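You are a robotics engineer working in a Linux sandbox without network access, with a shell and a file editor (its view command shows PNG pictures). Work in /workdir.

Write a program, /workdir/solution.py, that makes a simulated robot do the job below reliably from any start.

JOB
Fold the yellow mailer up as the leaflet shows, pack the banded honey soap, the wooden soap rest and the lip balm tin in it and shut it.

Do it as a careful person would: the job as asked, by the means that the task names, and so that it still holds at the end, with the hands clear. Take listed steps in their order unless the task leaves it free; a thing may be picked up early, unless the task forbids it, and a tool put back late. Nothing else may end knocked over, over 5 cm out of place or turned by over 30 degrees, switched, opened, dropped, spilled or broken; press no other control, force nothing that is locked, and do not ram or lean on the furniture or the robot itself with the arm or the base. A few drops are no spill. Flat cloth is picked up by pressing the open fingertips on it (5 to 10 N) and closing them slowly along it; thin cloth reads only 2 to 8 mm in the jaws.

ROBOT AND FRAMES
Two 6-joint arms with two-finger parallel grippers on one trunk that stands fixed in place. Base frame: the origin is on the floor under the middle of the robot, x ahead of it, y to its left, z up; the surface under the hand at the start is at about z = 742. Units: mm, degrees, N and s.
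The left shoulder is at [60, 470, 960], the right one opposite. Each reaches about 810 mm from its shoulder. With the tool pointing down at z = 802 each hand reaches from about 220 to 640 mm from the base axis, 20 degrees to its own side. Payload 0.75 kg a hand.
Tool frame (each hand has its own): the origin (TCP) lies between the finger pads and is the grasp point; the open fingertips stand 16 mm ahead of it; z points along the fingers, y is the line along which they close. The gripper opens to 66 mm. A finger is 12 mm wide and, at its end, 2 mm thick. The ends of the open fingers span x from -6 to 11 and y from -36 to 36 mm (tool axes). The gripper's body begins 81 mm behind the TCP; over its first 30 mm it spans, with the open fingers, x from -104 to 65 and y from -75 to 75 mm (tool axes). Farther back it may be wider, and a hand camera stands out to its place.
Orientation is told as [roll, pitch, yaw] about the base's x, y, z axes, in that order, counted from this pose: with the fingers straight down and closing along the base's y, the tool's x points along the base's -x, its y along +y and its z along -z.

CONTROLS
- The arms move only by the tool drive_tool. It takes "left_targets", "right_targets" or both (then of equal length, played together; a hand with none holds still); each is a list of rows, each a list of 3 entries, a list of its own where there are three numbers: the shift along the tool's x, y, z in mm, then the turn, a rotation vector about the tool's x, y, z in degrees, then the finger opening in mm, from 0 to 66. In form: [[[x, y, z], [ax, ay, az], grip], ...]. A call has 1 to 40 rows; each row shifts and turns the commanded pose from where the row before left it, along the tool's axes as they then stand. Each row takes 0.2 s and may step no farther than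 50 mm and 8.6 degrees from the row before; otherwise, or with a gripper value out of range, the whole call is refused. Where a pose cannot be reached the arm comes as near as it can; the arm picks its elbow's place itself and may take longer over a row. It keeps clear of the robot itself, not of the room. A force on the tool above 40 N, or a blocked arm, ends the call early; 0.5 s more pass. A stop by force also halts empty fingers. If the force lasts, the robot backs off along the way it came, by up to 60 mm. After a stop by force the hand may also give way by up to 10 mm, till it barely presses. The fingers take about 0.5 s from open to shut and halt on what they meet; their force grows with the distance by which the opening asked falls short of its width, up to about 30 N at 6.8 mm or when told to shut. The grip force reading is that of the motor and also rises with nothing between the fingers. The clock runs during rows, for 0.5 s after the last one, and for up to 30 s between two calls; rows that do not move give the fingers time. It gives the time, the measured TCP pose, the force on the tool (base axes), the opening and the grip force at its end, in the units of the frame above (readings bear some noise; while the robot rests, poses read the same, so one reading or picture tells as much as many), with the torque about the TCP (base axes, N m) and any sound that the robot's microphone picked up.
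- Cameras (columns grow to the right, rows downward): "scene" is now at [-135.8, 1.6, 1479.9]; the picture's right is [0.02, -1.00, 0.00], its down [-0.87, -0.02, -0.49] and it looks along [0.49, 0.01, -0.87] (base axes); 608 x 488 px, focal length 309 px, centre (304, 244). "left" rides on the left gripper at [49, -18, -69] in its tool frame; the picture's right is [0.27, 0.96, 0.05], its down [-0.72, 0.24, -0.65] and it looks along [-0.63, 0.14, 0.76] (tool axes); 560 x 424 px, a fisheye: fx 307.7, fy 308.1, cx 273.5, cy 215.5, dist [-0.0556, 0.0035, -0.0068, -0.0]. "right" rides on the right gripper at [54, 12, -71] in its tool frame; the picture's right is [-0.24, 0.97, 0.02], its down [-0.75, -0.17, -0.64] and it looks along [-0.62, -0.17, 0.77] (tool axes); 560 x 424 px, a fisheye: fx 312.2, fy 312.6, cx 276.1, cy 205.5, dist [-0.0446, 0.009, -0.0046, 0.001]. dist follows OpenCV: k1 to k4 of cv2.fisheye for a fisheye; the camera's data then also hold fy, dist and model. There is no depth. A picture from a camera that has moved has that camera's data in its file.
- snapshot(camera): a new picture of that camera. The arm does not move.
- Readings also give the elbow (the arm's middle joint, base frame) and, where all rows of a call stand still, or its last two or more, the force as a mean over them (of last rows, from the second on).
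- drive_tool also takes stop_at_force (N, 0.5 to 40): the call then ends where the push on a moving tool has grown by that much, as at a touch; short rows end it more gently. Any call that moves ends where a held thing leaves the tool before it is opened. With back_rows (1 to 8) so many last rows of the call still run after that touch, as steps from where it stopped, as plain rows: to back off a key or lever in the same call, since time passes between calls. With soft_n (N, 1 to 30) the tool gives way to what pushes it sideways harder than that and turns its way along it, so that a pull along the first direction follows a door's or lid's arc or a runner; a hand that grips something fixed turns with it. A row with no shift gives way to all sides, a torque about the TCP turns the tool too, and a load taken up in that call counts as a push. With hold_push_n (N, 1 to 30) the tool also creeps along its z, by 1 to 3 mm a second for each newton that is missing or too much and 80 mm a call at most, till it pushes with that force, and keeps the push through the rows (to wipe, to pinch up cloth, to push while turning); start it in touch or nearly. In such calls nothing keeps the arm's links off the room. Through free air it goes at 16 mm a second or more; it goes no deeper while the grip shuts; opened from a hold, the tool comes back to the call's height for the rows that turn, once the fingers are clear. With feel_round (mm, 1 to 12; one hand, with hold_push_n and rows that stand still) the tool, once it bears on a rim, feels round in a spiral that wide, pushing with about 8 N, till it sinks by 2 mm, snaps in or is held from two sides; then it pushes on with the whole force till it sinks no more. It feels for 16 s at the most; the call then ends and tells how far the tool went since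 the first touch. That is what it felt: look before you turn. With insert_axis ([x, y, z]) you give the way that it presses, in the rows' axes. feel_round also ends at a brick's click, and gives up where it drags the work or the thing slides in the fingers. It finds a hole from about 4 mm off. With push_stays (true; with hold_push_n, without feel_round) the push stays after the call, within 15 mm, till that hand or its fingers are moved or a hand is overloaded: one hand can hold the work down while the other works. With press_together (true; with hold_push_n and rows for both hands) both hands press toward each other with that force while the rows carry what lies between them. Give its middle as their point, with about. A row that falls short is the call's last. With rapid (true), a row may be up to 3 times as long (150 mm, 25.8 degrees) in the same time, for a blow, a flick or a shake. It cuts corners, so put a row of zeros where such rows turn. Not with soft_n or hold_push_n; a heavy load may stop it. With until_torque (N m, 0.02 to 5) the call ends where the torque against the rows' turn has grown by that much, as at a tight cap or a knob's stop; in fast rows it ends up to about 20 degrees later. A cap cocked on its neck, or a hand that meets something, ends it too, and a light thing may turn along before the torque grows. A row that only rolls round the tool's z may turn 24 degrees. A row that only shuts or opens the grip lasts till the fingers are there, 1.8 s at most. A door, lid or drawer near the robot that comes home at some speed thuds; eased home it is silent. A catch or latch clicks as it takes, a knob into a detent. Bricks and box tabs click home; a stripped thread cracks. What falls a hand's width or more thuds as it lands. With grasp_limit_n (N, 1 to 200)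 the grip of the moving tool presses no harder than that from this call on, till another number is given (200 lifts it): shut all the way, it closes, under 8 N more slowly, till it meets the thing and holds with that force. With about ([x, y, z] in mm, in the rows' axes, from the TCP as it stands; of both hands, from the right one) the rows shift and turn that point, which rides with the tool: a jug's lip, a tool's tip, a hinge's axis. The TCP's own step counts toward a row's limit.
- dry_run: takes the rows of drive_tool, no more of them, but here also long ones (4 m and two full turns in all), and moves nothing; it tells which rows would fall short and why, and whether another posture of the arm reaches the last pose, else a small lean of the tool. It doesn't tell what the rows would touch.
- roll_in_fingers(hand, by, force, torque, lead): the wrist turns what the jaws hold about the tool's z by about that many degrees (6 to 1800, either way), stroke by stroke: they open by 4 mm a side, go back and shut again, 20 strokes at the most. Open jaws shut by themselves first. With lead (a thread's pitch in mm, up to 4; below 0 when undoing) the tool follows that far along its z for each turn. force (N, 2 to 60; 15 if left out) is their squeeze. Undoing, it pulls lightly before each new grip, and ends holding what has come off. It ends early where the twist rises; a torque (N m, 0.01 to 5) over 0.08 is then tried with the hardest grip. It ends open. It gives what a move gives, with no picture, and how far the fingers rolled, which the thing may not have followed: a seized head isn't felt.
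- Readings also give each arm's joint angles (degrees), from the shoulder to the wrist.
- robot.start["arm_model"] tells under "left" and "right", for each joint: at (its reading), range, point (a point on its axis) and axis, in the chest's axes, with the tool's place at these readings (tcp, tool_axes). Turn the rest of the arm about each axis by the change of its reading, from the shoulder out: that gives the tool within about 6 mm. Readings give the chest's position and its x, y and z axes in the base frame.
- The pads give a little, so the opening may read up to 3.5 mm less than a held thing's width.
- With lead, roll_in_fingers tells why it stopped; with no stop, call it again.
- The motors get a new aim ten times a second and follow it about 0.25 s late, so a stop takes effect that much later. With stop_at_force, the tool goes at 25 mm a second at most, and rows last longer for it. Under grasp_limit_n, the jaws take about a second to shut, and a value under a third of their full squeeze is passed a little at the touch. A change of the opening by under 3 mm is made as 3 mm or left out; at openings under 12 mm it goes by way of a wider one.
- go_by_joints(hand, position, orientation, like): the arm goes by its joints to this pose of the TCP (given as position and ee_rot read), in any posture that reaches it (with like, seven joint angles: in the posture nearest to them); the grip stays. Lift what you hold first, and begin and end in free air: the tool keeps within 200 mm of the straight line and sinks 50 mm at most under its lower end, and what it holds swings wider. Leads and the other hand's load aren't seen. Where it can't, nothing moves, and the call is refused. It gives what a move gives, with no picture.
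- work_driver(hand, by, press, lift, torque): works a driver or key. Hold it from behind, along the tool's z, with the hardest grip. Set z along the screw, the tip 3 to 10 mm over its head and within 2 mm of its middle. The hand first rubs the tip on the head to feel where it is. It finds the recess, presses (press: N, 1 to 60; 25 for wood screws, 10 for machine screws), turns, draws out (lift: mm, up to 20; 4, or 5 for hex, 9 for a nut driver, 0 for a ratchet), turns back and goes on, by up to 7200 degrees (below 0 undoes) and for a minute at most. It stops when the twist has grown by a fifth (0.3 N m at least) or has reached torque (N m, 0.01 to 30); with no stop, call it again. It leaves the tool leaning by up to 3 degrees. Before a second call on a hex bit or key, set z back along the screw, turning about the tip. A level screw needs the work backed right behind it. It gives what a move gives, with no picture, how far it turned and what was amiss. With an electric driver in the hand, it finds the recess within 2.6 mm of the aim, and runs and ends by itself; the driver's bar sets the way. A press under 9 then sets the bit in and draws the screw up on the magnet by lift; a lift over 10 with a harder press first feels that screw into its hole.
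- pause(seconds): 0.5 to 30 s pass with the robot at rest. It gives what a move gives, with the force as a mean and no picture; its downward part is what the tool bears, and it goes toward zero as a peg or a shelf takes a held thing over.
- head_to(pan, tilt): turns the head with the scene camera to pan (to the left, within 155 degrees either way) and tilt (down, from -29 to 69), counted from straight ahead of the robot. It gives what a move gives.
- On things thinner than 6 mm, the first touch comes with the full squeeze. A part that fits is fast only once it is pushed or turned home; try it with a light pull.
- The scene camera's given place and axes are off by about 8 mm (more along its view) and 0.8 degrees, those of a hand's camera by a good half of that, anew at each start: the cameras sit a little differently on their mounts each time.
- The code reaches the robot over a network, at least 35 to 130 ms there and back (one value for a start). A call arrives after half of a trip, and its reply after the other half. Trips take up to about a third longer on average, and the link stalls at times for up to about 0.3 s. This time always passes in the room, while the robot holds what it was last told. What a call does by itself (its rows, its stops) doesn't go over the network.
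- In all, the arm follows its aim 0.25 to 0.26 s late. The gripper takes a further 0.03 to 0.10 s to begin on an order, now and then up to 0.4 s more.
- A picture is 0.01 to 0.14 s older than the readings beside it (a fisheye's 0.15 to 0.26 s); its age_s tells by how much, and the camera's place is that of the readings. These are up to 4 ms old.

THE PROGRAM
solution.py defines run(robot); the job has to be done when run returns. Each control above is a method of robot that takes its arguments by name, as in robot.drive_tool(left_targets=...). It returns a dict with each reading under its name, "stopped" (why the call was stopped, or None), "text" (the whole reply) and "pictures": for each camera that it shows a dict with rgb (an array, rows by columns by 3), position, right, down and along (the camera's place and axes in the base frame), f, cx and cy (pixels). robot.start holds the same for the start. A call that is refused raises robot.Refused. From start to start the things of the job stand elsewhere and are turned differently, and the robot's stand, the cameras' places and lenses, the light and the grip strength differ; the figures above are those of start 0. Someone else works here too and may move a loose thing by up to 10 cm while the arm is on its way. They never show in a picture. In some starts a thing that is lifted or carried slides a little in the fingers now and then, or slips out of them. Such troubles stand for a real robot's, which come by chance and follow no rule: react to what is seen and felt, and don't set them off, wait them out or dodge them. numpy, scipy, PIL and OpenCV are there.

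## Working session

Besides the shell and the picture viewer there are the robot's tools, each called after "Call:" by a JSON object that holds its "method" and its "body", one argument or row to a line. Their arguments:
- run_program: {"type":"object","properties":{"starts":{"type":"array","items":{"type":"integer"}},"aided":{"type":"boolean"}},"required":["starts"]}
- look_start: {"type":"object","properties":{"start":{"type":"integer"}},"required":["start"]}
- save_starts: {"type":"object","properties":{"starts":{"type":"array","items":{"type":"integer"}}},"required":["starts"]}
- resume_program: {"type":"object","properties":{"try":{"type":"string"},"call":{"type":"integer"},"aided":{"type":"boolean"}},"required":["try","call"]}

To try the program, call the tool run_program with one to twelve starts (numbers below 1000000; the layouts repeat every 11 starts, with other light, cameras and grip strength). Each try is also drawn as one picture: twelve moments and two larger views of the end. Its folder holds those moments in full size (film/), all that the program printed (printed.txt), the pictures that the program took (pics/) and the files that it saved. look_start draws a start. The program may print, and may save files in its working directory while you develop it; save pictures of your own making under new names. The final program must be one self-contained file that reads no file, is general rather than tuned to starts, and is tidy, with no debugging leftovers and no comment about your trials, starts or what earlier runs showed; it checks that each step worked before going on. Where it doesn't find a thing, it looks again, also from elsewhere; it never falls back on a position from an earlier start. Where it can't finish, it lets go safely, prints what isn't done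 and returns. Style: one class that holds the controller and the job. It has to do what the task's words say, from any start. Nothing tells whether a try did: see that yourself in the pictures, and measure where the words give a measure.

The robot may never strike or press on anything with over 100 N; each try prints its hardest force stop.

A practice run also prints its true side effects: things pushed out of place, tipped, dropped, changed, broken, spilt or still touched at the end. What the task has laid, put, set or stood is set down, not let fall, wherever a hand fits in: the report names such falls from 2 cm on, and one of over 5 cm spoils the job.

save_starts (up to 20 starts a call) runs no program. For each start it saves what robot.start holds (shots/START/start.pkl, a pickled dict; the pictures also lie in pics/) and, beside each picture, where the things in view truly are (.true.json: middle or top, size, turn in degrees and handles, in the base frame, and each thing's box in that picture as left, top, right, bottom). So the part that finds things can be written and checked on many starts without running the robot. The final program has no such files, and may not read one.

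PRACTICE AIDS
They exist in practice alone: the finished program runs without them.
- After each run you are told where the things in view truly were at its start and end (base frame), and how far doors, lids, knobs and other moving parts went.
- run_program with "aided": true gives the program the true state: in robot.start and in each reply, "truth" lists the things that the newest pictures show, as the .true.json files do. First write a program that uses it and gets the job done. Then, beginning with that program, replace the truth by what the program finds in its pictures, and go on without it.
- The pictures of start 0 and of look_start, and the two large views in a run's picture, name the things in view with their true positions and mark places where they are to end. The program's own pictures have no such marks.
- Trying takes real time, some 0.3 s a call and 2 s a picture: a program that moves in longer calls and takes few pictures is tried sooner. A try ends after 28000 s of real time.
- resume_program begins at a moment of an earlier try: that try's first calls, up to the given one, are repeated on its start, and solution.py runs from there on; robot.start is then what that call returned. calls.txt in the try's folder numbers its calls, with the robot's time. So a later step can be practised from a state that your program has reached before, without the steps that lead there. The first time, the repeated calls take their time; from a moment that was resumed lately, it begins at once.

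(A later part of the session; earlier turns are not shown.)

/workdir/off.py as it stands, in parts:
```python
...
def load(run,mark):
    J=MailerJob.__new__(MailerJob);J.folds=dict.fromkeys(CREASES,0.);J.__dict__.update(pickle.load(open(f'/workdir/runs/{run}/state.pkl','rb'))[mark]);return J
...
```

```bash
cd /workdir && cat build.py devbase.py e9.py ed.py q s mont.py; ls runs | tail -20
```

```text
import sys,glob,pickle,base64,zlib
s=''.join(open(f).read() for f in sorted(glob.glob('src/*.py')))
if len(sys.argv)>1:
    st=None
    if len(sys.argv)>2:
        st=pickle.load(open(f'runs/{sys.argv[2]}/state.pkl','rb'))[sys.argv[3]];print('resume',sys.argv[2],'call',st['ncalls'])
    s+='\n\nimport pickle,base64,zlib\nSTATE=pickle.loads(zlib.decompress(base64.b64decode(%r)))\n'%base64.b64encode(zlib.compress(pickle.dumps(st)))
    s+=open('hull.py').read()+open('devbase.py').read()+open(sys.argv[1]).read()
open('solution.py','w').write(s)
compile(s,'solution.py','exec')
import time,copy
np.set_printoptions(precision=1,suppress=True,linewidth=200)
DEVTRIES=3;STOP=[99];LOG=[];PICS=[];QUIET=['let_go','feel_card','park','aside','views_of_blank','unhand']
class Spy:
    def __init__(s,robot): s.r=robot;s.start=robot.start;s.Refused=robot.Refused;s.n=STATE['ncalls'] if STATE else 0;s.T={};s.fresh=set();s.eat(robot.start)
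    def eat(s,r):
        for t in r.get('truth') or []: n=t['name'].replace('yellow mailer ','');s.T[n]=t;s.fresh.add(n)
    def __getattr__(s,k):
        def f(**kw):
            r=getattr(s.r,k)(**kw);s.n+=1;s.eat(r)
            ex=[l for l in r['text'].replace('; the commanded pose is now the measured one','').split('\n') if not l.startswith(('left_','right_','time','chest','head','left joints','right joints','taken','stops so far'))]
            if ex and k!='dry_run': print('  !!',s.n,k,ex)
            return r
        return f
class Dev(MailerJob):
    def __init__(s,robot):
        spy=Spy(robot)
        if STATE:
            MailerJob.__init__(s,spy);s.__dict__.update({k:v for k,v in STATE.items() if k!='ncalls'});s.robot=spy
        else: MailerJob.__init__(s,spy)
        s.states={};s.views=[]
    def mark(s,name):
        s.states[name]=dict(copy.deepcopy({k:v for k,v in s.__dict__.items() if k not in('robot','states','views')}),ncalls=s.robot.n)
        s.states[name]['reading']={k:v for k,v in s.reading.items() if k not in('pictures','truth')}
        pickle.dump(s.states,open('state.pkl','wb'));print('== mark',name,'call',s.robot.n,'t',s.reading['time'])
    def look(s,c):
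        v=MailerJob.look(s,c)
        s.views.append(dict({k:x for k,x in v.items() if not(isinstance(x,np.ndarray) and x.ndim>=2 and x.size>999 and k!='rgb')},n=s.robot.n,truth=copy.deepcopy(s.robot.T),state={k:copy.deepcopy(x) for k,x in s.__dict__.items() if k in('origin','yaw','size','zero','mount','folds')}))
        return v
    def true_pose(s):
        m=s.robot.T['yellow mailer'];return np.array(m['centre']),m['yaw']+90
    def true_frame(s):
        c,y=s.true_pose()
        if not hasattr(s,'toff'): s.toff=(s.origin-c,s.yaw-y)
        return c+s.toff[0],y+s.toff[1]
    def true_folds(s): return {n:t['now'] for n,t in s.robot.T.items() if n in CREASES}
    def sync(s):
        o,s.yaw=s.true_frame();s.origin=np.r_[o[:2],s.origin[2]];s.folds.update(s.true_folds())
    def near(s,h):
        if not hasattr(s,'toff'): return ''
        keep=s.origin,s.yaw;s.origin,s.yaw=s.true_frame()
        r=near(s,h,*s.tip(h),s.reading[h+'_grip_width'],s.true_folds(),3);s.origin,s.yaw=keep;return r
    def je(s,h):
        q=s.read_joints(h);Jp=s.jacobian(h,q);R=s.forward(h,q)[1]
        ax=np.array([to_rotvec(s.forward(h,q+d)[1]@R.T) for d in np.eye(6)])
        tau=Jp.T@np.array(s.reading[h+'_wrist_force'])/1000+ax@(np.array(s.reading[h+'_moment'])-np.cross(R@TIP/1000,s.reading[h+'_wrist_force']))
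        print('      je',np.array2string(s.command[h]-q-s.sag[h],precision=2),'tau',np.array2string(-tau,precision=2))
    def note(s,tag): s.tr(tag,getattr(s,'last',HANDS))
    verbose=1;both=0
    def move_both(s,st,step=30.,free=False,**o):
        import sys
        f=sys._getframe(1)
        while f.f_code.co_name in('move',): f=f.f_back
        try: MailerJob.move_both(s,st,step,free,**o)
        except Hindered: s.tr('HINDERED '+f.f_code.co_name);print('   apart',apart(s,*[(*s.tip(h),s.grip[h]) for h in HANDS]));raise
        if Dev.verbose and (not free or Dev.verbose>1 or max(np.linalg.norm(s.miss(h)) for h in st)>7) and f.f_code.co_name not in QUIET: s.tr(f.f_code.co_name[-9:],HANDS if Dev.both else list(st))
    nstep=0
    def locate(s,*hands,worked=()):
        r=MailerJob.locate(s,*hands,worked=worked)
        for v in s.views[-1-len(hands):]: v.update(truth=copy.deepcopy(s.robot.T),toff=getattr(s,'toff',None),group=s.robot.n,step=s.nstep,worked=worked,loose=set(s.loose))
        ab=lambda n:''.join(w[0] for w in n.split()) if n!='lid' else n
        o=f'{s.robot.n} loc a{s.agreed:.2f} {s.origin[0]:.0f},{s.origin[1]:.0f},{s.yaw:.0f} '+' '.join(f'{ab(n)}{s.folds[n]:.0f}' for n in CREASES if n in worked or n in s.loose)
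        if hasattr(s,'toff'):
            c,y=s.true_frame();e=np.r_[(s.origin-c)[:2],2*(s.yaw-y)];tf=s.true_folds()
            x=(f' {e}' if np.abs(e).max()>3 else '')+''.join(f' {ab(n)}{s.folds[n]:.0f}/{tf[n]:.0f}' for n in tf if abs(s.folds[n]-tf[n])>(4 if n in CREASES[:3] else 18))
            if x: o+=' VERR'+x
        print(o);return r
    def survey(s):
        MailerJob.survey(s);s.__dict__.pop('toff',None)
        if s.robot.T: s.true_frame()
        print('SURVEY',s.origin,round(s.yaw),s.size,s.robot.T and s.toff[0])
    def adjust(s,v,m): r=MailerJob.adjust(s,v,m);print('adjust',len(v),round(r,2));return r
    def pinpoint(s,h,t):
        r=MailerJob.pinpoint(s,h,t);o=f"{s.robot.n} pin {r['name'][-4:]} {t['score']:.2f}>{r['score']:.2f} {r['place']} y{r['yaw']:.0f} w{r['size'][1]:.0f}"
        if hasattr(s,'toff'): u=true_thing(s,r['name']);o+=f" err{r['place']-u['place']} y{(r['yaw']-u['yaw']+90)%180-90:.0f} w{u['size'][1]}"
        print(o);return r
    def step(s,what,act,done,**k):
        n=[0]
        def a():
            n[0]+=1
            if n[0]>1: print('RETRY',what)
            if n[0]>DEVTRIES: raise Unfinished('dev stop')
            try: act()
            except Hindered as e: print(s.robot.n,'HINDERED:',e);raise
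        MailerJob.step(s,what,a,done,**k)
    def send(s,plans,**o):
        r=MailerJob.send(s,plans,**o);s.last=list(plans)
        for h in plans:
            LOG.append((h,s.command[h],s.aim[h],s.read_joints(h),s.reading[h+'_wrist_force'],s.reading[h+'_moment'],s.drag[h],s.push[h]))
            if np.abs(s.read_joints(h)-s.command[h])[3:].max()>8: print('  WRIST',s.robot.n,h,s.read_joints(h)[3:],s.command[h][3:])
        return r
    def dump(s): pickle.dump(s.views,open('views.pkl','wb'));pickle.dump(LOG,open('log.pkl','wb'))
    def tr(s,tag='',hands=HANDS):
        T=s.robot.T;ab=lambda n:''.join(w[0] for w in n.split()) if n!='lid' else n
        out=f'{s.robot.n} {tag}:'
        for h in hands:
            out+=f" {h[0].upper()}{s.in_mailer(s.tip(h)[0]).round().astype(int)} m{(s.miss(h)@turn(2,s.yaw)).round().astype(int)} F{(np.array(s.reading[h+'_wrist_force'])@turn(2,s.yaw)).round().astype(int)} g{s.reading[h+'_grip_width']:.0f}:{s.reading[h+'_finger_force']:.0f} <{s.near(h)}>"
        m=T.get('yellow mailer')
        if m and hasattr(s,'toff'):
            o,y=s.true_frame();out+=' '
            if np.abs(s.in_mailer(o)).max()>1.6 or abs(y-s.yaw)>.9 or m['tilt']: out+=f"box{s.in_mailer(o).round().astype(int)} y{y-s.yaw:.0f} t{m['tilt']} "
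        last=Dev.__dict__.get('lastf',{})
        ch={n:t['now'] for n,t in sorted(T.items()) if 'now' in t and abs(t['now']-last.get(n,0))>1.5};Dev.lastf={**last,**ch}
        print(out+' '.join(f"{ab(n)}={x:.0f}" for n,x in ch.items()))
        s.robot.fresh=set()
def run(robot):
    J=Dev(robot)
    try: experiment(J)
    except Exception as e:
        import traceback;print('EXC',repr(e),[(f.name,f.line[:50]) for f in traceback.extract_tb(e.__traceback__)[1:]][-4:])
    finally: J.dump();print('.'+' '*2600)
def true_thing(J,n):
    t=J.robot.T[n];return dict(place=(np.array(t['centre'])+J.toff[0])[:2],yaw=t['yaw']+J.toff[1],size=t['size'],round='tin' in n)
def thing_tr(J):
    o,y=J.true_frame()
    for n in ('banded honey soap','wooden soap rest','lip balm tin'):
        t=J.robot.T.get(n)
        if t: print('  ',n[-4:],((np.array(t['centre'])+J.toff[0]-o)@turn(2,y)).round(),t['yaw']-round(y),t.get('tilt'),end='')
    print()

def experiment(J):
    if not STATE: print('>> -1');J.lay_out();J.mark('0')
    else: J.locate(*HANDS)
    for what,act in list(J.stages())[1:][J.nstep:STOP[0]]:
        print('>>',J.nstep,what);act();J.nstep+=1;J.mark(str(J.nstep))
        if 'pack' in what and J.robot.T: thing_tr(J)
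    print('DONE',J.nstep,{k:round(v) for k,v in J.true_folds().items() if abs(v-90)>5})
def sub(f,*pairs):
    """pairs: (old,new) or ((from,upto|None),new)"""
    f=f if '.' in f else __import__('glob').glob(f'/workdir/src/{f}_*')[0];s=open(f).read()
    for a,b in pairs:
        if isinstance(a,tuple):
            i=s.index(a[0]);j=s.index(a[1],i) if a[1] else len(s);s=s[:i]+b+s[j:]
        else:
            assert a in s,(f,a);s=s.replace(a,b)
    open(f,'w').write(s)
#!/bin/bash
for d in $(ls -d /workdir/runs/* | tail -${1:-1}); do echo "## ${d##*/}"; awk '/^>> /{k=$2} /EXC|HINDERED|WRIST|RETRY|VERR|DONE|SURVEY/ || (/!!/ && !/held thing|click/){print k": "$0}' $d/printed.txt | sed 's/  */ /g; s/\[ /[/g; s/-0\b/0/g' | cut -c1-${2:-170} | head -${3:-14}; done
#!/bin/bash
# ./s run fromstep tostep [width]
awk -v a=$2 -v b=${3:-$2} '/^>> /{k=$2} k!="" && k>=a && k<=b && !/== mark/' /workdir/runs/$1/printed.txt | sed 's/  */ /g; s/\[ /[/g; s/ y0 t0//; s/ t0//; s/ <>//g; s/-0\b/0/g' | cut -c1-${4:-170}
import sys
from PIL import Image, ImageDraw
def mont(files,out,cols=3,scale=1.0,rot=False,crop=None):
    ims=[]
    for f in files:
        im=Image.open(f).convert('RGB')
        if crop: im=im.crop(crop)
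        if rot and 'scene' not in f: im=im.rotate(180)
        im=im.resize((int(im.width*scale),int(im.height*scale)),Image.LANCZOS)
        ImageDraw.Draw(im).text((3,3),'/'.join(f.split('/')[-3:]).replace('pics/',''),fill=(255,0,0))
        ims.append(im)
    w=max(i.width for i in ims);h=max(i.height for i in ims)
    W=Image.new('RGB',(w*min(cols,len(ims)),h*((len(ims)+cols-1)//cols)))
    for k,im in enumerate(ims): W.paste(im,((k%cols)*w,(k//cols)*h))
    W.save(out)
if __name__=='__main__':
    import argparse
    a=argparse.ArgumentParser();a.add_argument('files',nargs='+');a.add_argument('-o',default='view/m.png');a.add_argument('-c',type=int,default=3);a.add_argument('-s',type=float,default=1);a.add_argument('-r',action='store_true');a.add_argument('--crop',type=int,nargs=4)
    a=a.parse_args();mont(a.files,a.o,a.c,a.s,a.r,a.crop)
059_start3
059_start9
061_start0
061_start1
061_start2
061_start4
062_start0
063_start0
064_start1
064_start2
064_start3
064_start4
064_start5
065_start5
066_start5
067_start10
067_start6
067_start7
067_start8
067_start9
```

```bash
cd /workdir && ./s 067_start10 10 10 230; ls runs/067_start10/pics | tail -20; ls runs/067_start10/film; cat hull.py
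```

```text
>> 10 pack the banded honey soap
348 pin soap 0.73>0.85 [445. 518.] y-5 w53 err[3.8 0.7] y0 w51.0
350 pin soap 0.85>0.84 [445. 518.] y-5 w53 err[3.8 0.7] y0 w51.0
355 pick: L[76 516 4] m[0 -1 -1] F[-1 0 1] g66:0 
356 pick: L[78 516 4] m[1 -1 -1] F[0 0 2] g0:24 
357 pick: L[77 520 102] m[0 3 2] F[2 0 -1] g66:0 
357 HINDERED: the fingers missed the banded honey soap
358 back_off: L[77 522 103] m[0 2 1] F[0 0 -2] g66:0 
359 back_off: R[-97 -370 299] m[0 -1 0] F[2 1 -1] g66:0 
360 back_off: R[-88 -372 396] m[2 -2 -3] F[-2 0 -1] g66:0 
361 back_off: R[-50 -264 397] m[1 0 -2] F[-2 -2 -3] g66:0 
363 back_off: L[83 527 205] m[-2 5 1] F[0 0 -2] g66:0 
366 back_off: L[-34 272 219] m[5 6 4] F[-2 1 -1] g66:0 
371 loc a0.89 381,-2,1 lid0
RETRY packing the banded honey soap
375 pick: L[152 541 239] m[-3 2 -6] F[-2 0 0] g66:0 
377 pin soap 0.67>0.84 [525. 547.] y-8 w53 err[3.8 -1.7] y-1 w51.0
379 pin soap 0.84>0.83 [525. 547.] y-8 w53 err[3.8 -1.7] y-1 w51.0
384 pick: L[167 547 24] m[10 2 19] F[-10 -3 23] g66:0 
385 pick: L[156 547 100] m[-2 2 0] F[1 -1 0] g66:0 
385 HINDERED: the fingers missed the banded honey soap
386 back_off: L[154 549 100] m[-2 2 0] F[3 0 -1] g66:0 
387 back_off: R[-104 -369 300] m[-1 -2 1] F[3 1 1] g66:0 
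388 back_off: R[-95 -371 397] m[1 -2 -3] F[-1 -1 -2] g66:0 
389 back_off: R[-52 -265 398] m[0 -1 -2] F[-2 -2 -2] g66:0 
391 back_off: L[160 553 201] m[-2 4 1] F[1 0 -1] g66:0 
394 back_off: L[-37 271 222] m[2 5 7] F[0 0 -2] g66:0 
399 loc a0.93 380,-2,1 lid0
RETRY packing the banded honey soap
405 pin soap 0.66>0.84 [525. 547.] y-8 w53 err[3.8 -1.7] y-1 w51.0
407 pin soap 0.84>0.83 [525. 547.] y-8 w53 err[3.8 -1.7] y-1 w51.0
412 pick: L[166 549 23] m[10 3 18] F[-9 -4 24] g66:0 
413 pick: L[154 548 99] m[-3 3 -1] F[0 0 -1] g66:0 
413 HINDERED: the fingers missed the banded honey soap
414 back_off: L[152 550 99] m[-1 2 -1] F[3 1 0] g66:0 
415 back_off: R[-101 -371 301] m[-1 -2 0] F[1 2 0] g66:0 
416 back_off: R[-92 -371 398] m[1 0 -3] F[-1 -1 -2] g66:0 
417 back_off: R[-51 -264 398] m[0 0 -3] F[-3 -2 -3] g66:0 
419 back_off: L[157 556 198] m[-4 6 -1] F[0 -1 -2] g66:0 
422 back_off: L[-35 271 223] m[4 5 8] F[-1 0 -1] g66:0 
427 loc a0.90 380,-2,1 lid0
RETRY packing the banded honey soap
EXC Unfinished('dev stop') [('contents', 'self.step("packing the " + name, partial(self.pack'), ('step', 'MailerJob.step(s,what,a,done,**k)'), ('step', 'act()'), ('a', "if n[0]>DEVTRIES: raise Unfinished('dev stop')")]
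. 
417_left.json
417_left.png
436_scene.json
436_scene.png
437_left.json
437_left.png
438_right.json
438_right.png
440_scene.json
440_scene.png
444_left.json
444_left.png
446_left.json
446_left.png
465_scene.json
465_scene.png
466_left.json
466_left.png
467_right.json
467_right.png
00_0s.png
01_78s.png
02_147s.png
03_244s.png
04_398s.png
05_497s.png
06_606s.png
07_764s.png
08_826s.png
09_892s.png
10_959s.png
11_1020s.png
from scipy.spatial import cKDTree
def _box(x,y,z,d=6):
    g=np.stack(np.meshgrid(*[np.linspace(a,b,int(abs(b-a)/d)+2) for a,b in (x,y,z)]),-1).reshape(-1,3)
    return g[np.any([np.isclose(g[:,i],e) for i,r in enumerate((x,y,z)) for e in r],0)]
_BODY=dict(rail=_box((-30,22),(-76,76),(-122,-90)),motor=_box((-42,20),(-20,20),(-230,-120)),d405=np.vstack([_box((-120,-65),(-22,22),(-155,-110)),_box((-65,-40),(-12,12),(-150,-130))]),cam=_box((42,63),(-22,22),(-110,-90)))
def hull(grip):
    f=[]
    for z in np.arange(0,91,3.):
        x0=np.interp(z,[0,68,76],[-4,-32,-24]);x1=np.interp(z,[0,66,76],[6,24,16]);y0=np.interp(z,[0,70],[0,6]);y1=np.interp(z,[0,50,70],[1.5,22,25])
        for x in np.linspace(x0,x1,int((x1-x0)/5)+2):
            for y in (y0,(y0+y1)/2,y1): f.append((x,y+grip/2,-z))
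    f=np.array(f)
    return dict(_BODY,fp=f,fm=f*[1,-1,1])
def poly_dist(P,C,n):
    A=C;B=np.roll(C,-1,0);E=B-A;D=P[:,None]-A
    s=(np.cross(E,D)@n);ins=(s>=0).all(1)|(s<=0).all(1)
    t=np.clip((D*E).sum(-1)/(E*E).sum(-1),0,1)
    return np.where(ins,np.abs(D[:,0]@n),np.linalg.norm(D-t[...,None]*E,axis=-1).min(1))-1.5
def cloud(J,h,tip,axes,grip):
    c={k:tip+p@axes.T for k,p in hull(grip).items()}
    q=J.joints_for(h,tip,axes)+J.zero[h];el=SHOULDER*[1,SIDE[h],1]+turn(2,q[0])@turn(1,q[1])@UPPER_ARM
    c['arm']=el+_box((-25,25),(-32,32),(0,320),12)@(turn(2,q[0])@turn(1,q[1]+q[2])).T
    return c
def near(J,h,tip,axes,grip,folds=None,lim=4):
    out=[]
    for k,P in cloud(J,h,tip,axes,grip).items():
        Q=J.in_mailer(P)
        if Q[:,2].min()<lim+3 and k[0]!='f': out.append(f'{k}/table {Q[:,2].min():.0f}')
        d=np.hypot(np.maximum(P[:,0]-170,0),np.maximum(np.abs(P[:,2]-815)-20,0)).min()
        if d<lim+6: out.append(f'{k}/PLAT {d:.0f}')
        for n,(C,nn) in J.panels(folds).items():
            d=poly_dist(Q,C,nn);i=d.argmin()
            if d[i]<lim: out.append(f"{k}{(tip-P[i])@axes[:,2]:.0f}/{''.join(w[0] for w in n.split()) if ' ' in n else n} {d[i]:.0f}")
    return ','.join(out)
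def apart(J,L,R):
    a,b=cloud(J,'left',*L),cloud(J,'right',*R);T={k:cKDTree(p) for k,p in b.items()}
    return min((round(T[m].query(p)[0].min()),k,m) for k,p in a.items() for m in b)
def _panels(self,folds=None):
    f={**self.folds,**(folds or {})};keep=self.origin;self.origin=np.zeros(3)
    if getattr(self,'_sz',None)!=tuple(self.size): self.model=self.make_model();self._sz=tuple(self.size)
    A,S=self.frames(np.r_[0,0,0,[f[n] for n in CREASES]]);self.origin=keep
    return {n:(p[3]@a[:,:2].T+s,a[:,2]) for (n,p),a,s in zip(self.model['pattern'].items(),A,S)}
MailerJob.panels=_panels
```

```bash
cd /workdir && python3 mont.py runs/067_start10/pics/446_left.png runs/067_start10/pics/440_scene.png -c 2 -s 1.3; python3 - <<'E'
import pickle,numpy as np
np.set_printoptions(precision=1,suppress=True,linewidth=200)
V=pickle.load(open('runs/067_start10/views.pkl','rb'))
v=[v for v in V if v['n']==407][0]
for n,t in v['truth'].items():
    if 'now' not in t: print(n,t.get('centre'),t.get('size'),t.get('yaw'))
print(v['joints'],v['state']['zero'],v['state']['mount'],v['state']['origin'])
E
```

```text
yellow mailer [374.0, 3.0, 733.0] [205.0, 110.0, 3.0] -88.0
banded honey soap [514.0, 553.0, 742.0] [73.0, 51.0, 23.0] 174.0
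inside None [161.0, 84.0] -88.0
wooden soap rest [543.0, -213.0, 740.0] [86.0, 56.0, 17.0] 0.0
lip balm tin [445.0, -263.0, 741.0] [45.0, 45.0, 19.0] -110.0
kitchen roll [292.0, 665.0, 846.0] [112.0, 112.0, 230.0] -111.0
soda crystals tub [544.0, 675.0, 787.0] [118.0, 118.0, 111.0] 36.0
nettle soap [378.0, -166.0, 476.0] [23.0, 76.0, 54.0] -84.0
carrot soap [381.0, -222.0, 476.0] [23.0, 76.0, 54.0] -89.0
charcoal soap [383.0, -277.0, 476.0] [23.0, 76.0, 54.0] -87.0
lavender soap [386.0, -332.0, 476.0] [23.0, 76.0, 54.0] -85.0
surface cleaner bottle [724.0, -278.0, 844.0] [99.0, 52.0, 225.0] 138.0
soap board [502.0, -243.0, 445.0] [273.0, 341.0, 8.0] -87.0
mailer leaflet [772.0, 529.0, 864.0] [420.0, 193.0, 265.0] -90.0
divider board [474.0, 326.0, 452.0] [267.0, 329.0, 23.0] -87.0
{'left': array([  10.7,   25.5,   98. ,   -2.1,   49.9, -160. ]), 'right': array([ 23.7, -21. , 113.8,   1.1,  87.3, -23.3])} {'left': array([ 0.2, -0.1, -0.3, -2.1, -2.5,  1. ]), 'right': array([-0. ,  0.1, -0.5, -1.5, -0.2,  2.7])} {'left': array([-7.7, -3.8,  6.9, -0.3, -0. ,  0.1]), 'right': array([-4.8, -2.1,  1.7, -0.1, -0.2,  0.1]), 'scene': array([11.5, -0.2, -3.2,  0.2, -1. , -0.7])} [380.4  -2.  731.6]
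```

View /workdir/view/m.png

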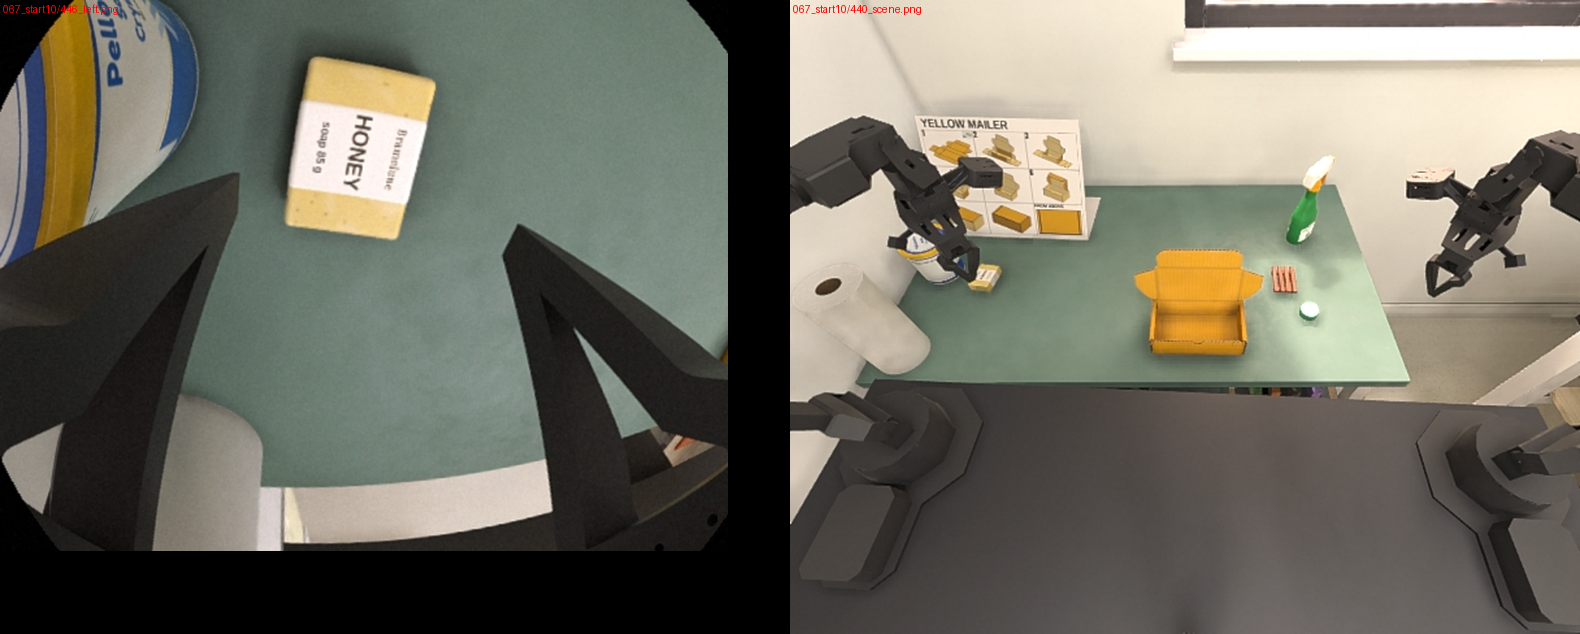

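```bash
cd /workdir && ls shots | tr '\n' ' '; python3 - <<'E'
import json,glob,numpy as np
for d in sorted(glob.glob('shots/*'),key=lambda s:int(s.split('/')[1])):
    T={}
    for f in glob.glob(d+'/**/*.true.json',recursive=True):
        j=json.load(open(f))
        for t in (j if isinstance(j,list) else j.get('things',j.get('truth'))): T[t['name']]=t
    o=d+': '
    for n in('banded honey soap','wooden soap rest','lip balm tin'):
        if n not in T: continue
        c=np.array(T[n]['centre']);best=[]
        for m,t in T.items():
            if t.get('centre') and t['centre'][2]>760 and 'mailer' not in m and len(t.get('size',[]))==3:
                best.append((round(np.linalg.norm(np.array(t['centre'][:2])-c[:2])-max(t['size'][:2])/2),m[-8:],int(t['size'][2])))
        o+=f"{n[-4:]}{c[:2].astype(int).tolist()} {min(best) if best else ''} "
    print(o)
E
```

```text
0 1 10 11 12 13 14 15 16 17 18 19 2 20 21 22 23 24 25 26 27 28 29 3 30 31 32 33 34 35 36 37 38 39 4 5 6 7 8 9 shots/0: soap[450, 317]  rest[491, -316]   tin[370, -297]  
shots/1: soap[352, 433]  rest[537, -208]   tin[364, -221]  
shots/2: soap[470, 340]  rest[403, -341]   tin[329, -299]  
shots/3: soap[450, 353]  rest[540, -209]   tin[330, -267]  
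shots/4: soap[460, 401]  rest[558, -280]   tin[410, -237]  
shots/5: soap[340, 411]  rest[499, -245]   tin[368, -230]  
shots/6: soap[392, 418] (179, 'hen roll', 230) rest[506, -208] (811, 'hen roll', 230)  tin[343, -194] (793, 'hen roll', 230) 
shots/7: soap[414, 356]  rest[434, -347]   tin[307, -301]  
shots/8: soap[392, 392]  rest[529, -192]   tin[343, -193]  
shots/9: soap[410, 439]  rest[544, -169]   tin[427, -184]  
shots/10: soap[434, 523]  rest[546, -174]   tin[383, -188]  
shots/11: soap[450, 317]  rest[491, -316]   tin[370, -297]  
shots/12: soap[352, 433]  rest[537, -208]   tin[364, -221]  
shots/13: soap[470, 340] (830, 'r bottle', 225) rest[403, -341] (191, 'r bottle', 225)  tin[329, -299] (270, 'r bottle', 225) 
shots/14: soap[450, 354]  rest[540, -209]   tin[330, -267]  
shots/15: soap[460, 401]  rest[558, -280]   tin[410, -237]  
shots/16: soap[340, 411]  rest[499, -246]   tin[368, -230]  
shots/17: soap[392, 418]  rest[506, -208]   tin[343, -194]  
shots/18: soap[414, 356]  rest[434, -347]   tin[307, -301]  
shots/19: soap[392, 392]  rest[529, -192]   tin[343, -193]  
shots/20: soap[410, 439]  rest[544, -169]   tin[427, -184]  
shots/21: soap[434, 524]  rest[546, -174]   tin[383, -188]  
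shots/22: soap[450, 317]  rest[491, -316]   tin[370, -297]  
shots/23: soap[352, 433]  rest[537, -208]   tin[364, -221]  
shots/24: soap[470, 340]  rest[403, -341]   tin[329, -299]  
shots/25: soap[450, 353]  rest[540, -209]   tin[330, -267]  
shots/26: soap[460, 401]  rest[558, -280]   tin[410, -237]  
shots/27: soap[340, 411]  rest[499, -246]   tin[368, -230]  
shots/28: soap[392, 418]  rest[506, -208]   tin[343, -194]  
shots/29: soap[414, 356]  rest[434, -347]   tin[307, -301]  
shots/30: soap[392, 392]  rest[529, -192]   tin[343, -193]  
shots/31: soap[410, 439]  rest[544, -169]   tin[427, -184]  
shots/32: soap[434, 523]  rest[546, -174]   tin[383, -188]  
shots/33: soap[450, 317]  rest[491, -316]   tin[370, -297]  
shots/34: soap[352, 433]  rest[537, -208]   tin[364, -221]  
shots/35: soap[470, 340]  rest[403, -341]   tin[329, -299]  
shots/36: soap[450, 353]  rest[540, -209]   tin[330, -267]  
shots/37: soap[460, 401]  rest[558, -280]   tin[410, -237]  
shots/38: soap[340, 411]  rest[499, -245]   tin[368, -230]  
shots/39: soap[392, 418]  rest[506, -208]   tin[343, -194]  
```

```bash
cd /workdir && python3 - <<'E'
import pickle,glob,numpy as np
for d in sorted(glob.glob('runs/06[1-7]*')+glob.glob('runs/059*')):
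    try: V=pickle.load(open(d+'/views.pkl','rb'))
    except Exception as e: continue
    if len(V)<20: continue
    T=V[-1]['truth']
    print(d[5:],[(m[-10:],[int(x) for x in t['centre'][:2]],int(max(t['size'][:2])),int(t['size'][2])) for m,t in T.items() if t.get('centre') and t['centre'][2]>725 and 'mailer' not in m and len(t.get('size',[]))==3 and 'now' not in t and m not in('banded honey soap','wooden soap rest','lip balm tin')])
E
```

```text
059_start1 [('ner bottle', [484, 630], 99, 225)]
059_start3 []
059_start9 [('tchen roll', [433, 637], 112, 230)]
061_start0 [('ner bottle', [467, 537], 99, 225), ('ystals tub', [711, -449], 118, 111)]
061_start1 [('ner bottle', [484, 630], 99, 225), ('ystals tub', [715, -339], 118, 111)]
061_start2 [('ner bottle', [544, -536], 99, 225), ('tchen roll', [595, 495], 112, 230)]
061_start4 [('ner bottle', [403, 588], 99, 225)]
062_start0 [('ner bottle', [467, 537], 99, 225), ('ystals tub', [711, -449], 118, 111)]
063_start0 [('ner bottle', [467, 537], 99, 225), ('ystals tub', [711, -449], 118, 111)]
064_start1 [('ner bottle', [484, 630], 99, 225), ('ystals tub', [715, -339], 118, 111)]
064_start2 [('ner bottle', [544, -536], 99, 225), ('tchen roll', [595, 495], 112, 230)]
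064_start3 [('tchen roll', [717, -378], 112, 230)]
064_start4 [('ner bottle', [403, 588], 99, 225)]
064_start5 [('ner bottle', [373, 606], 99, 225), ('tchen roll', [685, -407], 112, 230)]
067_start10 [('tchen roll', [292, 665], 112, 230), ('ystals tub', [549, 677], 118, 111), ('ner bottle', [724, -278], 99, 225)]
067_start6 [('tchen roll', [406, 653], 112, 230), ('ystals tub', [632, -362], 118, 111)]
067_start7 []
067_start8 [('tchen roll', [664, -332], 112, 230)]
067_start9 [('tchen roll', [433, 637], 112, 230)]
```

```bash
cd /workdir && for r in 064_start1 064_start2 064_start3 067_start6 067_start8 067_start9; do echo $r; ./s $r 1 1 200 | grep -v 'hold:\|>>' | tail -n +2| head -7; done
```

```text
064_start1
189 ise_front: L[-28 -42 49] m[-4 -2 -3] F[-5 3 1] g25:2 <fm0/fw -1> box[3 3 0] y-2 fw=103
190 ise_front: L[-2 -43 31] m[-8 -5 8] F[-13 9 27] g25:1 <fm0/fw 0> box[3 3 0] y-2 fw=148 lfe=-28 rfe=-28
192 ise_front: L[-62 -36 56] m[3 2 -2] F[3 -4 -1] g24:0 <fp3/fw 2> box[3 3 0] y-2 fw=84 lfe=-33 rfe=-33
197 loc a0.93 390,15,-1 fw83 bw71 lfe-32 rfe-32
064_start2
169 ise_front: L[-31 -31 53] m[-4 -1 -2] F[-6 2 0] g25:2 <fm0/fw 0> fw=108
 !! 170 drive_tool ['stopped in row 10 (right hand): the force on the tool passed its limit at 40 N (the readings are from after the stop)']
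170 HINDERED raise_front: L[-3 -31 33] m[0 0 0] F[0 -1 5] g24:0 <fm0/fw 0> R[17 -71 8] m[4 3 4] F[0 1 2] g0:0 <fm33/fw 1,fm54/rfe 0> box[2 -1 0] y0 fw=148 lfe=-32 rfe=-32
 apart (37, 'rail', 'rail')
170 HINDERED: a hand was stopped on its way
171 back_off: L[-2 -32 34] m[1 -1 1] F[-1 2 7] g24:0 <fm0/fw 0> box[3 -1 0] y0 lfe=-28 rfe=-28
172 back_off: R[20 -66 16] m[3 4 8] F[-1 -1 -2] g24:0 <fm30/fw 1,fm51/rfe -1> box[3 -2 0] y0 
064_start3
177 ise_front: L[-37 -31 45] m[-5 -3 -3] F[-5 2 1] g25:2 <fm0/fw 0> fw=104
178 ise_front: L[-13 -30 28] m[-9 -5 6] F[-16 14 29] g25:2 <fm0/fw 0> fw=149 lfe=-30 rfe=-30
180 ise_front: L[-66 -25 51] m[4 1 -3] F[2 -3 -1] g24:0 <fp3/fw 0> fw=88 lfe=-39 rfe=-39
185 loc a0.90 387,15,0 fw88 bw71 lfe-39 rfe-40
067_start6
188 ise_front: L[-84 -44 25] m[1 3 -7] F[-1 1 1] g66:0 box[-2 1 0] y0 
189 ise_front: L[-35 -35 47] m[-5 -1 -5] F[-6 2 1] g25:2 <fm0/fw 0> box[1 2 0] y-1 fw=105
190 ise_front: L[-15 -35 36] m[-6 -3 -2] F[-7 3 6] g25:2 <fm0/fw 0> box[1 2 0] y-1 fw=137 lfe=-4 rfe=-4
191 ise_front: L[-7 -36 30] m[-7 -4 7] F[-9 7 21] g24:1 <fm0/fw 0> R[11 -76 5] m[2 2 1] F[-2 -2 6] g0:23 <fp0/base 1,fp30/fw 3,fm0/base 0,fm33/fw 0,fm51/rfe -1> box[5 0 0] y-1 fw=148 lfe=-28 rfe=-28
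193 ise_front: L[-67 -29 54] m[4 4 -4] F[2 -3 -1] g24:1 <fp3/fw 1> box[5 1 0] y-1 fw=83 lfe=-25 rfe=-25
198 loc a0.92 395,10,0 fw82 bw71 lfe-25 rfe-24
067_start8
178 ise_front: L[-77 -40 27] m[4 3 -5] F[0 -1 1] g66:0 
179 ise_front: L[-34 -34 47] m[-5 -3 -2] F[-4 2 0] g25:2 <fm0/fw -1> box[1 2 0] y0 fw=104
180 ise_front: L[-14 -33 36] m[-4 -4 0] F[-7 3 7] g25:1 <fm0/fw -1> box[1 2 0] y0 fw=136 lfe=-2 rfe=-2
 !! 181 drive_tool ['stopped in row 4 (right hand): the force on the tool passed its limit at 40 N (the readings are from after the stop)']
181 HINDERED raise_front: L[-8 -34 32] m[0 0 0] F[0 -1 4] g24:0 <fm0/fw 0> R[10 -71 7] m[0 0 0] F[0 -1 0] g0:0 <fm0/base 2,fm33/fw 0,fm42/rfe -1> box[4 1 0] y0 fw=144 lfe=-22 rfe=-22
 apart (34, 'fp', 'rail')
181 HINDERED: a hand was stopped on its way
067_start9
181 ise_front: L[-83 -49 26] m[5 4 -6] F[1 0 0] g66:0 
182 ise_front: L[-30 -42 50] m[-2 -1 -4] F[-5 3 0] g24:2 <fm0/fw 1> box[4 3 0] y-2 fw=107
183 ise_front: L[-9 -43 38] m[-4 -4 -2] F[-6 3 7] g24:1 <fm0/fw 0> box[4 3 0] y-2 fw=138 lfe=-5 rfe=-5
184 ise_front: L[-1 -44 31] m[-5 -5 6] F[-10 8 24] g24:1 <fm0/fw -1> R[17 -83 5] m[3 1 1] F[-2 -1 8] g0:19 <fp0/base 1,fm0/base 0,fm33/fw 1,fm42/rfe 1> box[6 2 0] y-2 fw=149 lfe=-33 rfe=-33
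186 ise_front: L[-67 -34 56] m[5 4 -5] F[1 -4 -1] g24:0 <fp3/fw -1> box[7 2 0] y-2 fw=82
191 loc a0.89 401,13,0 fw82 bw70 lfe-34 rfe-34
```

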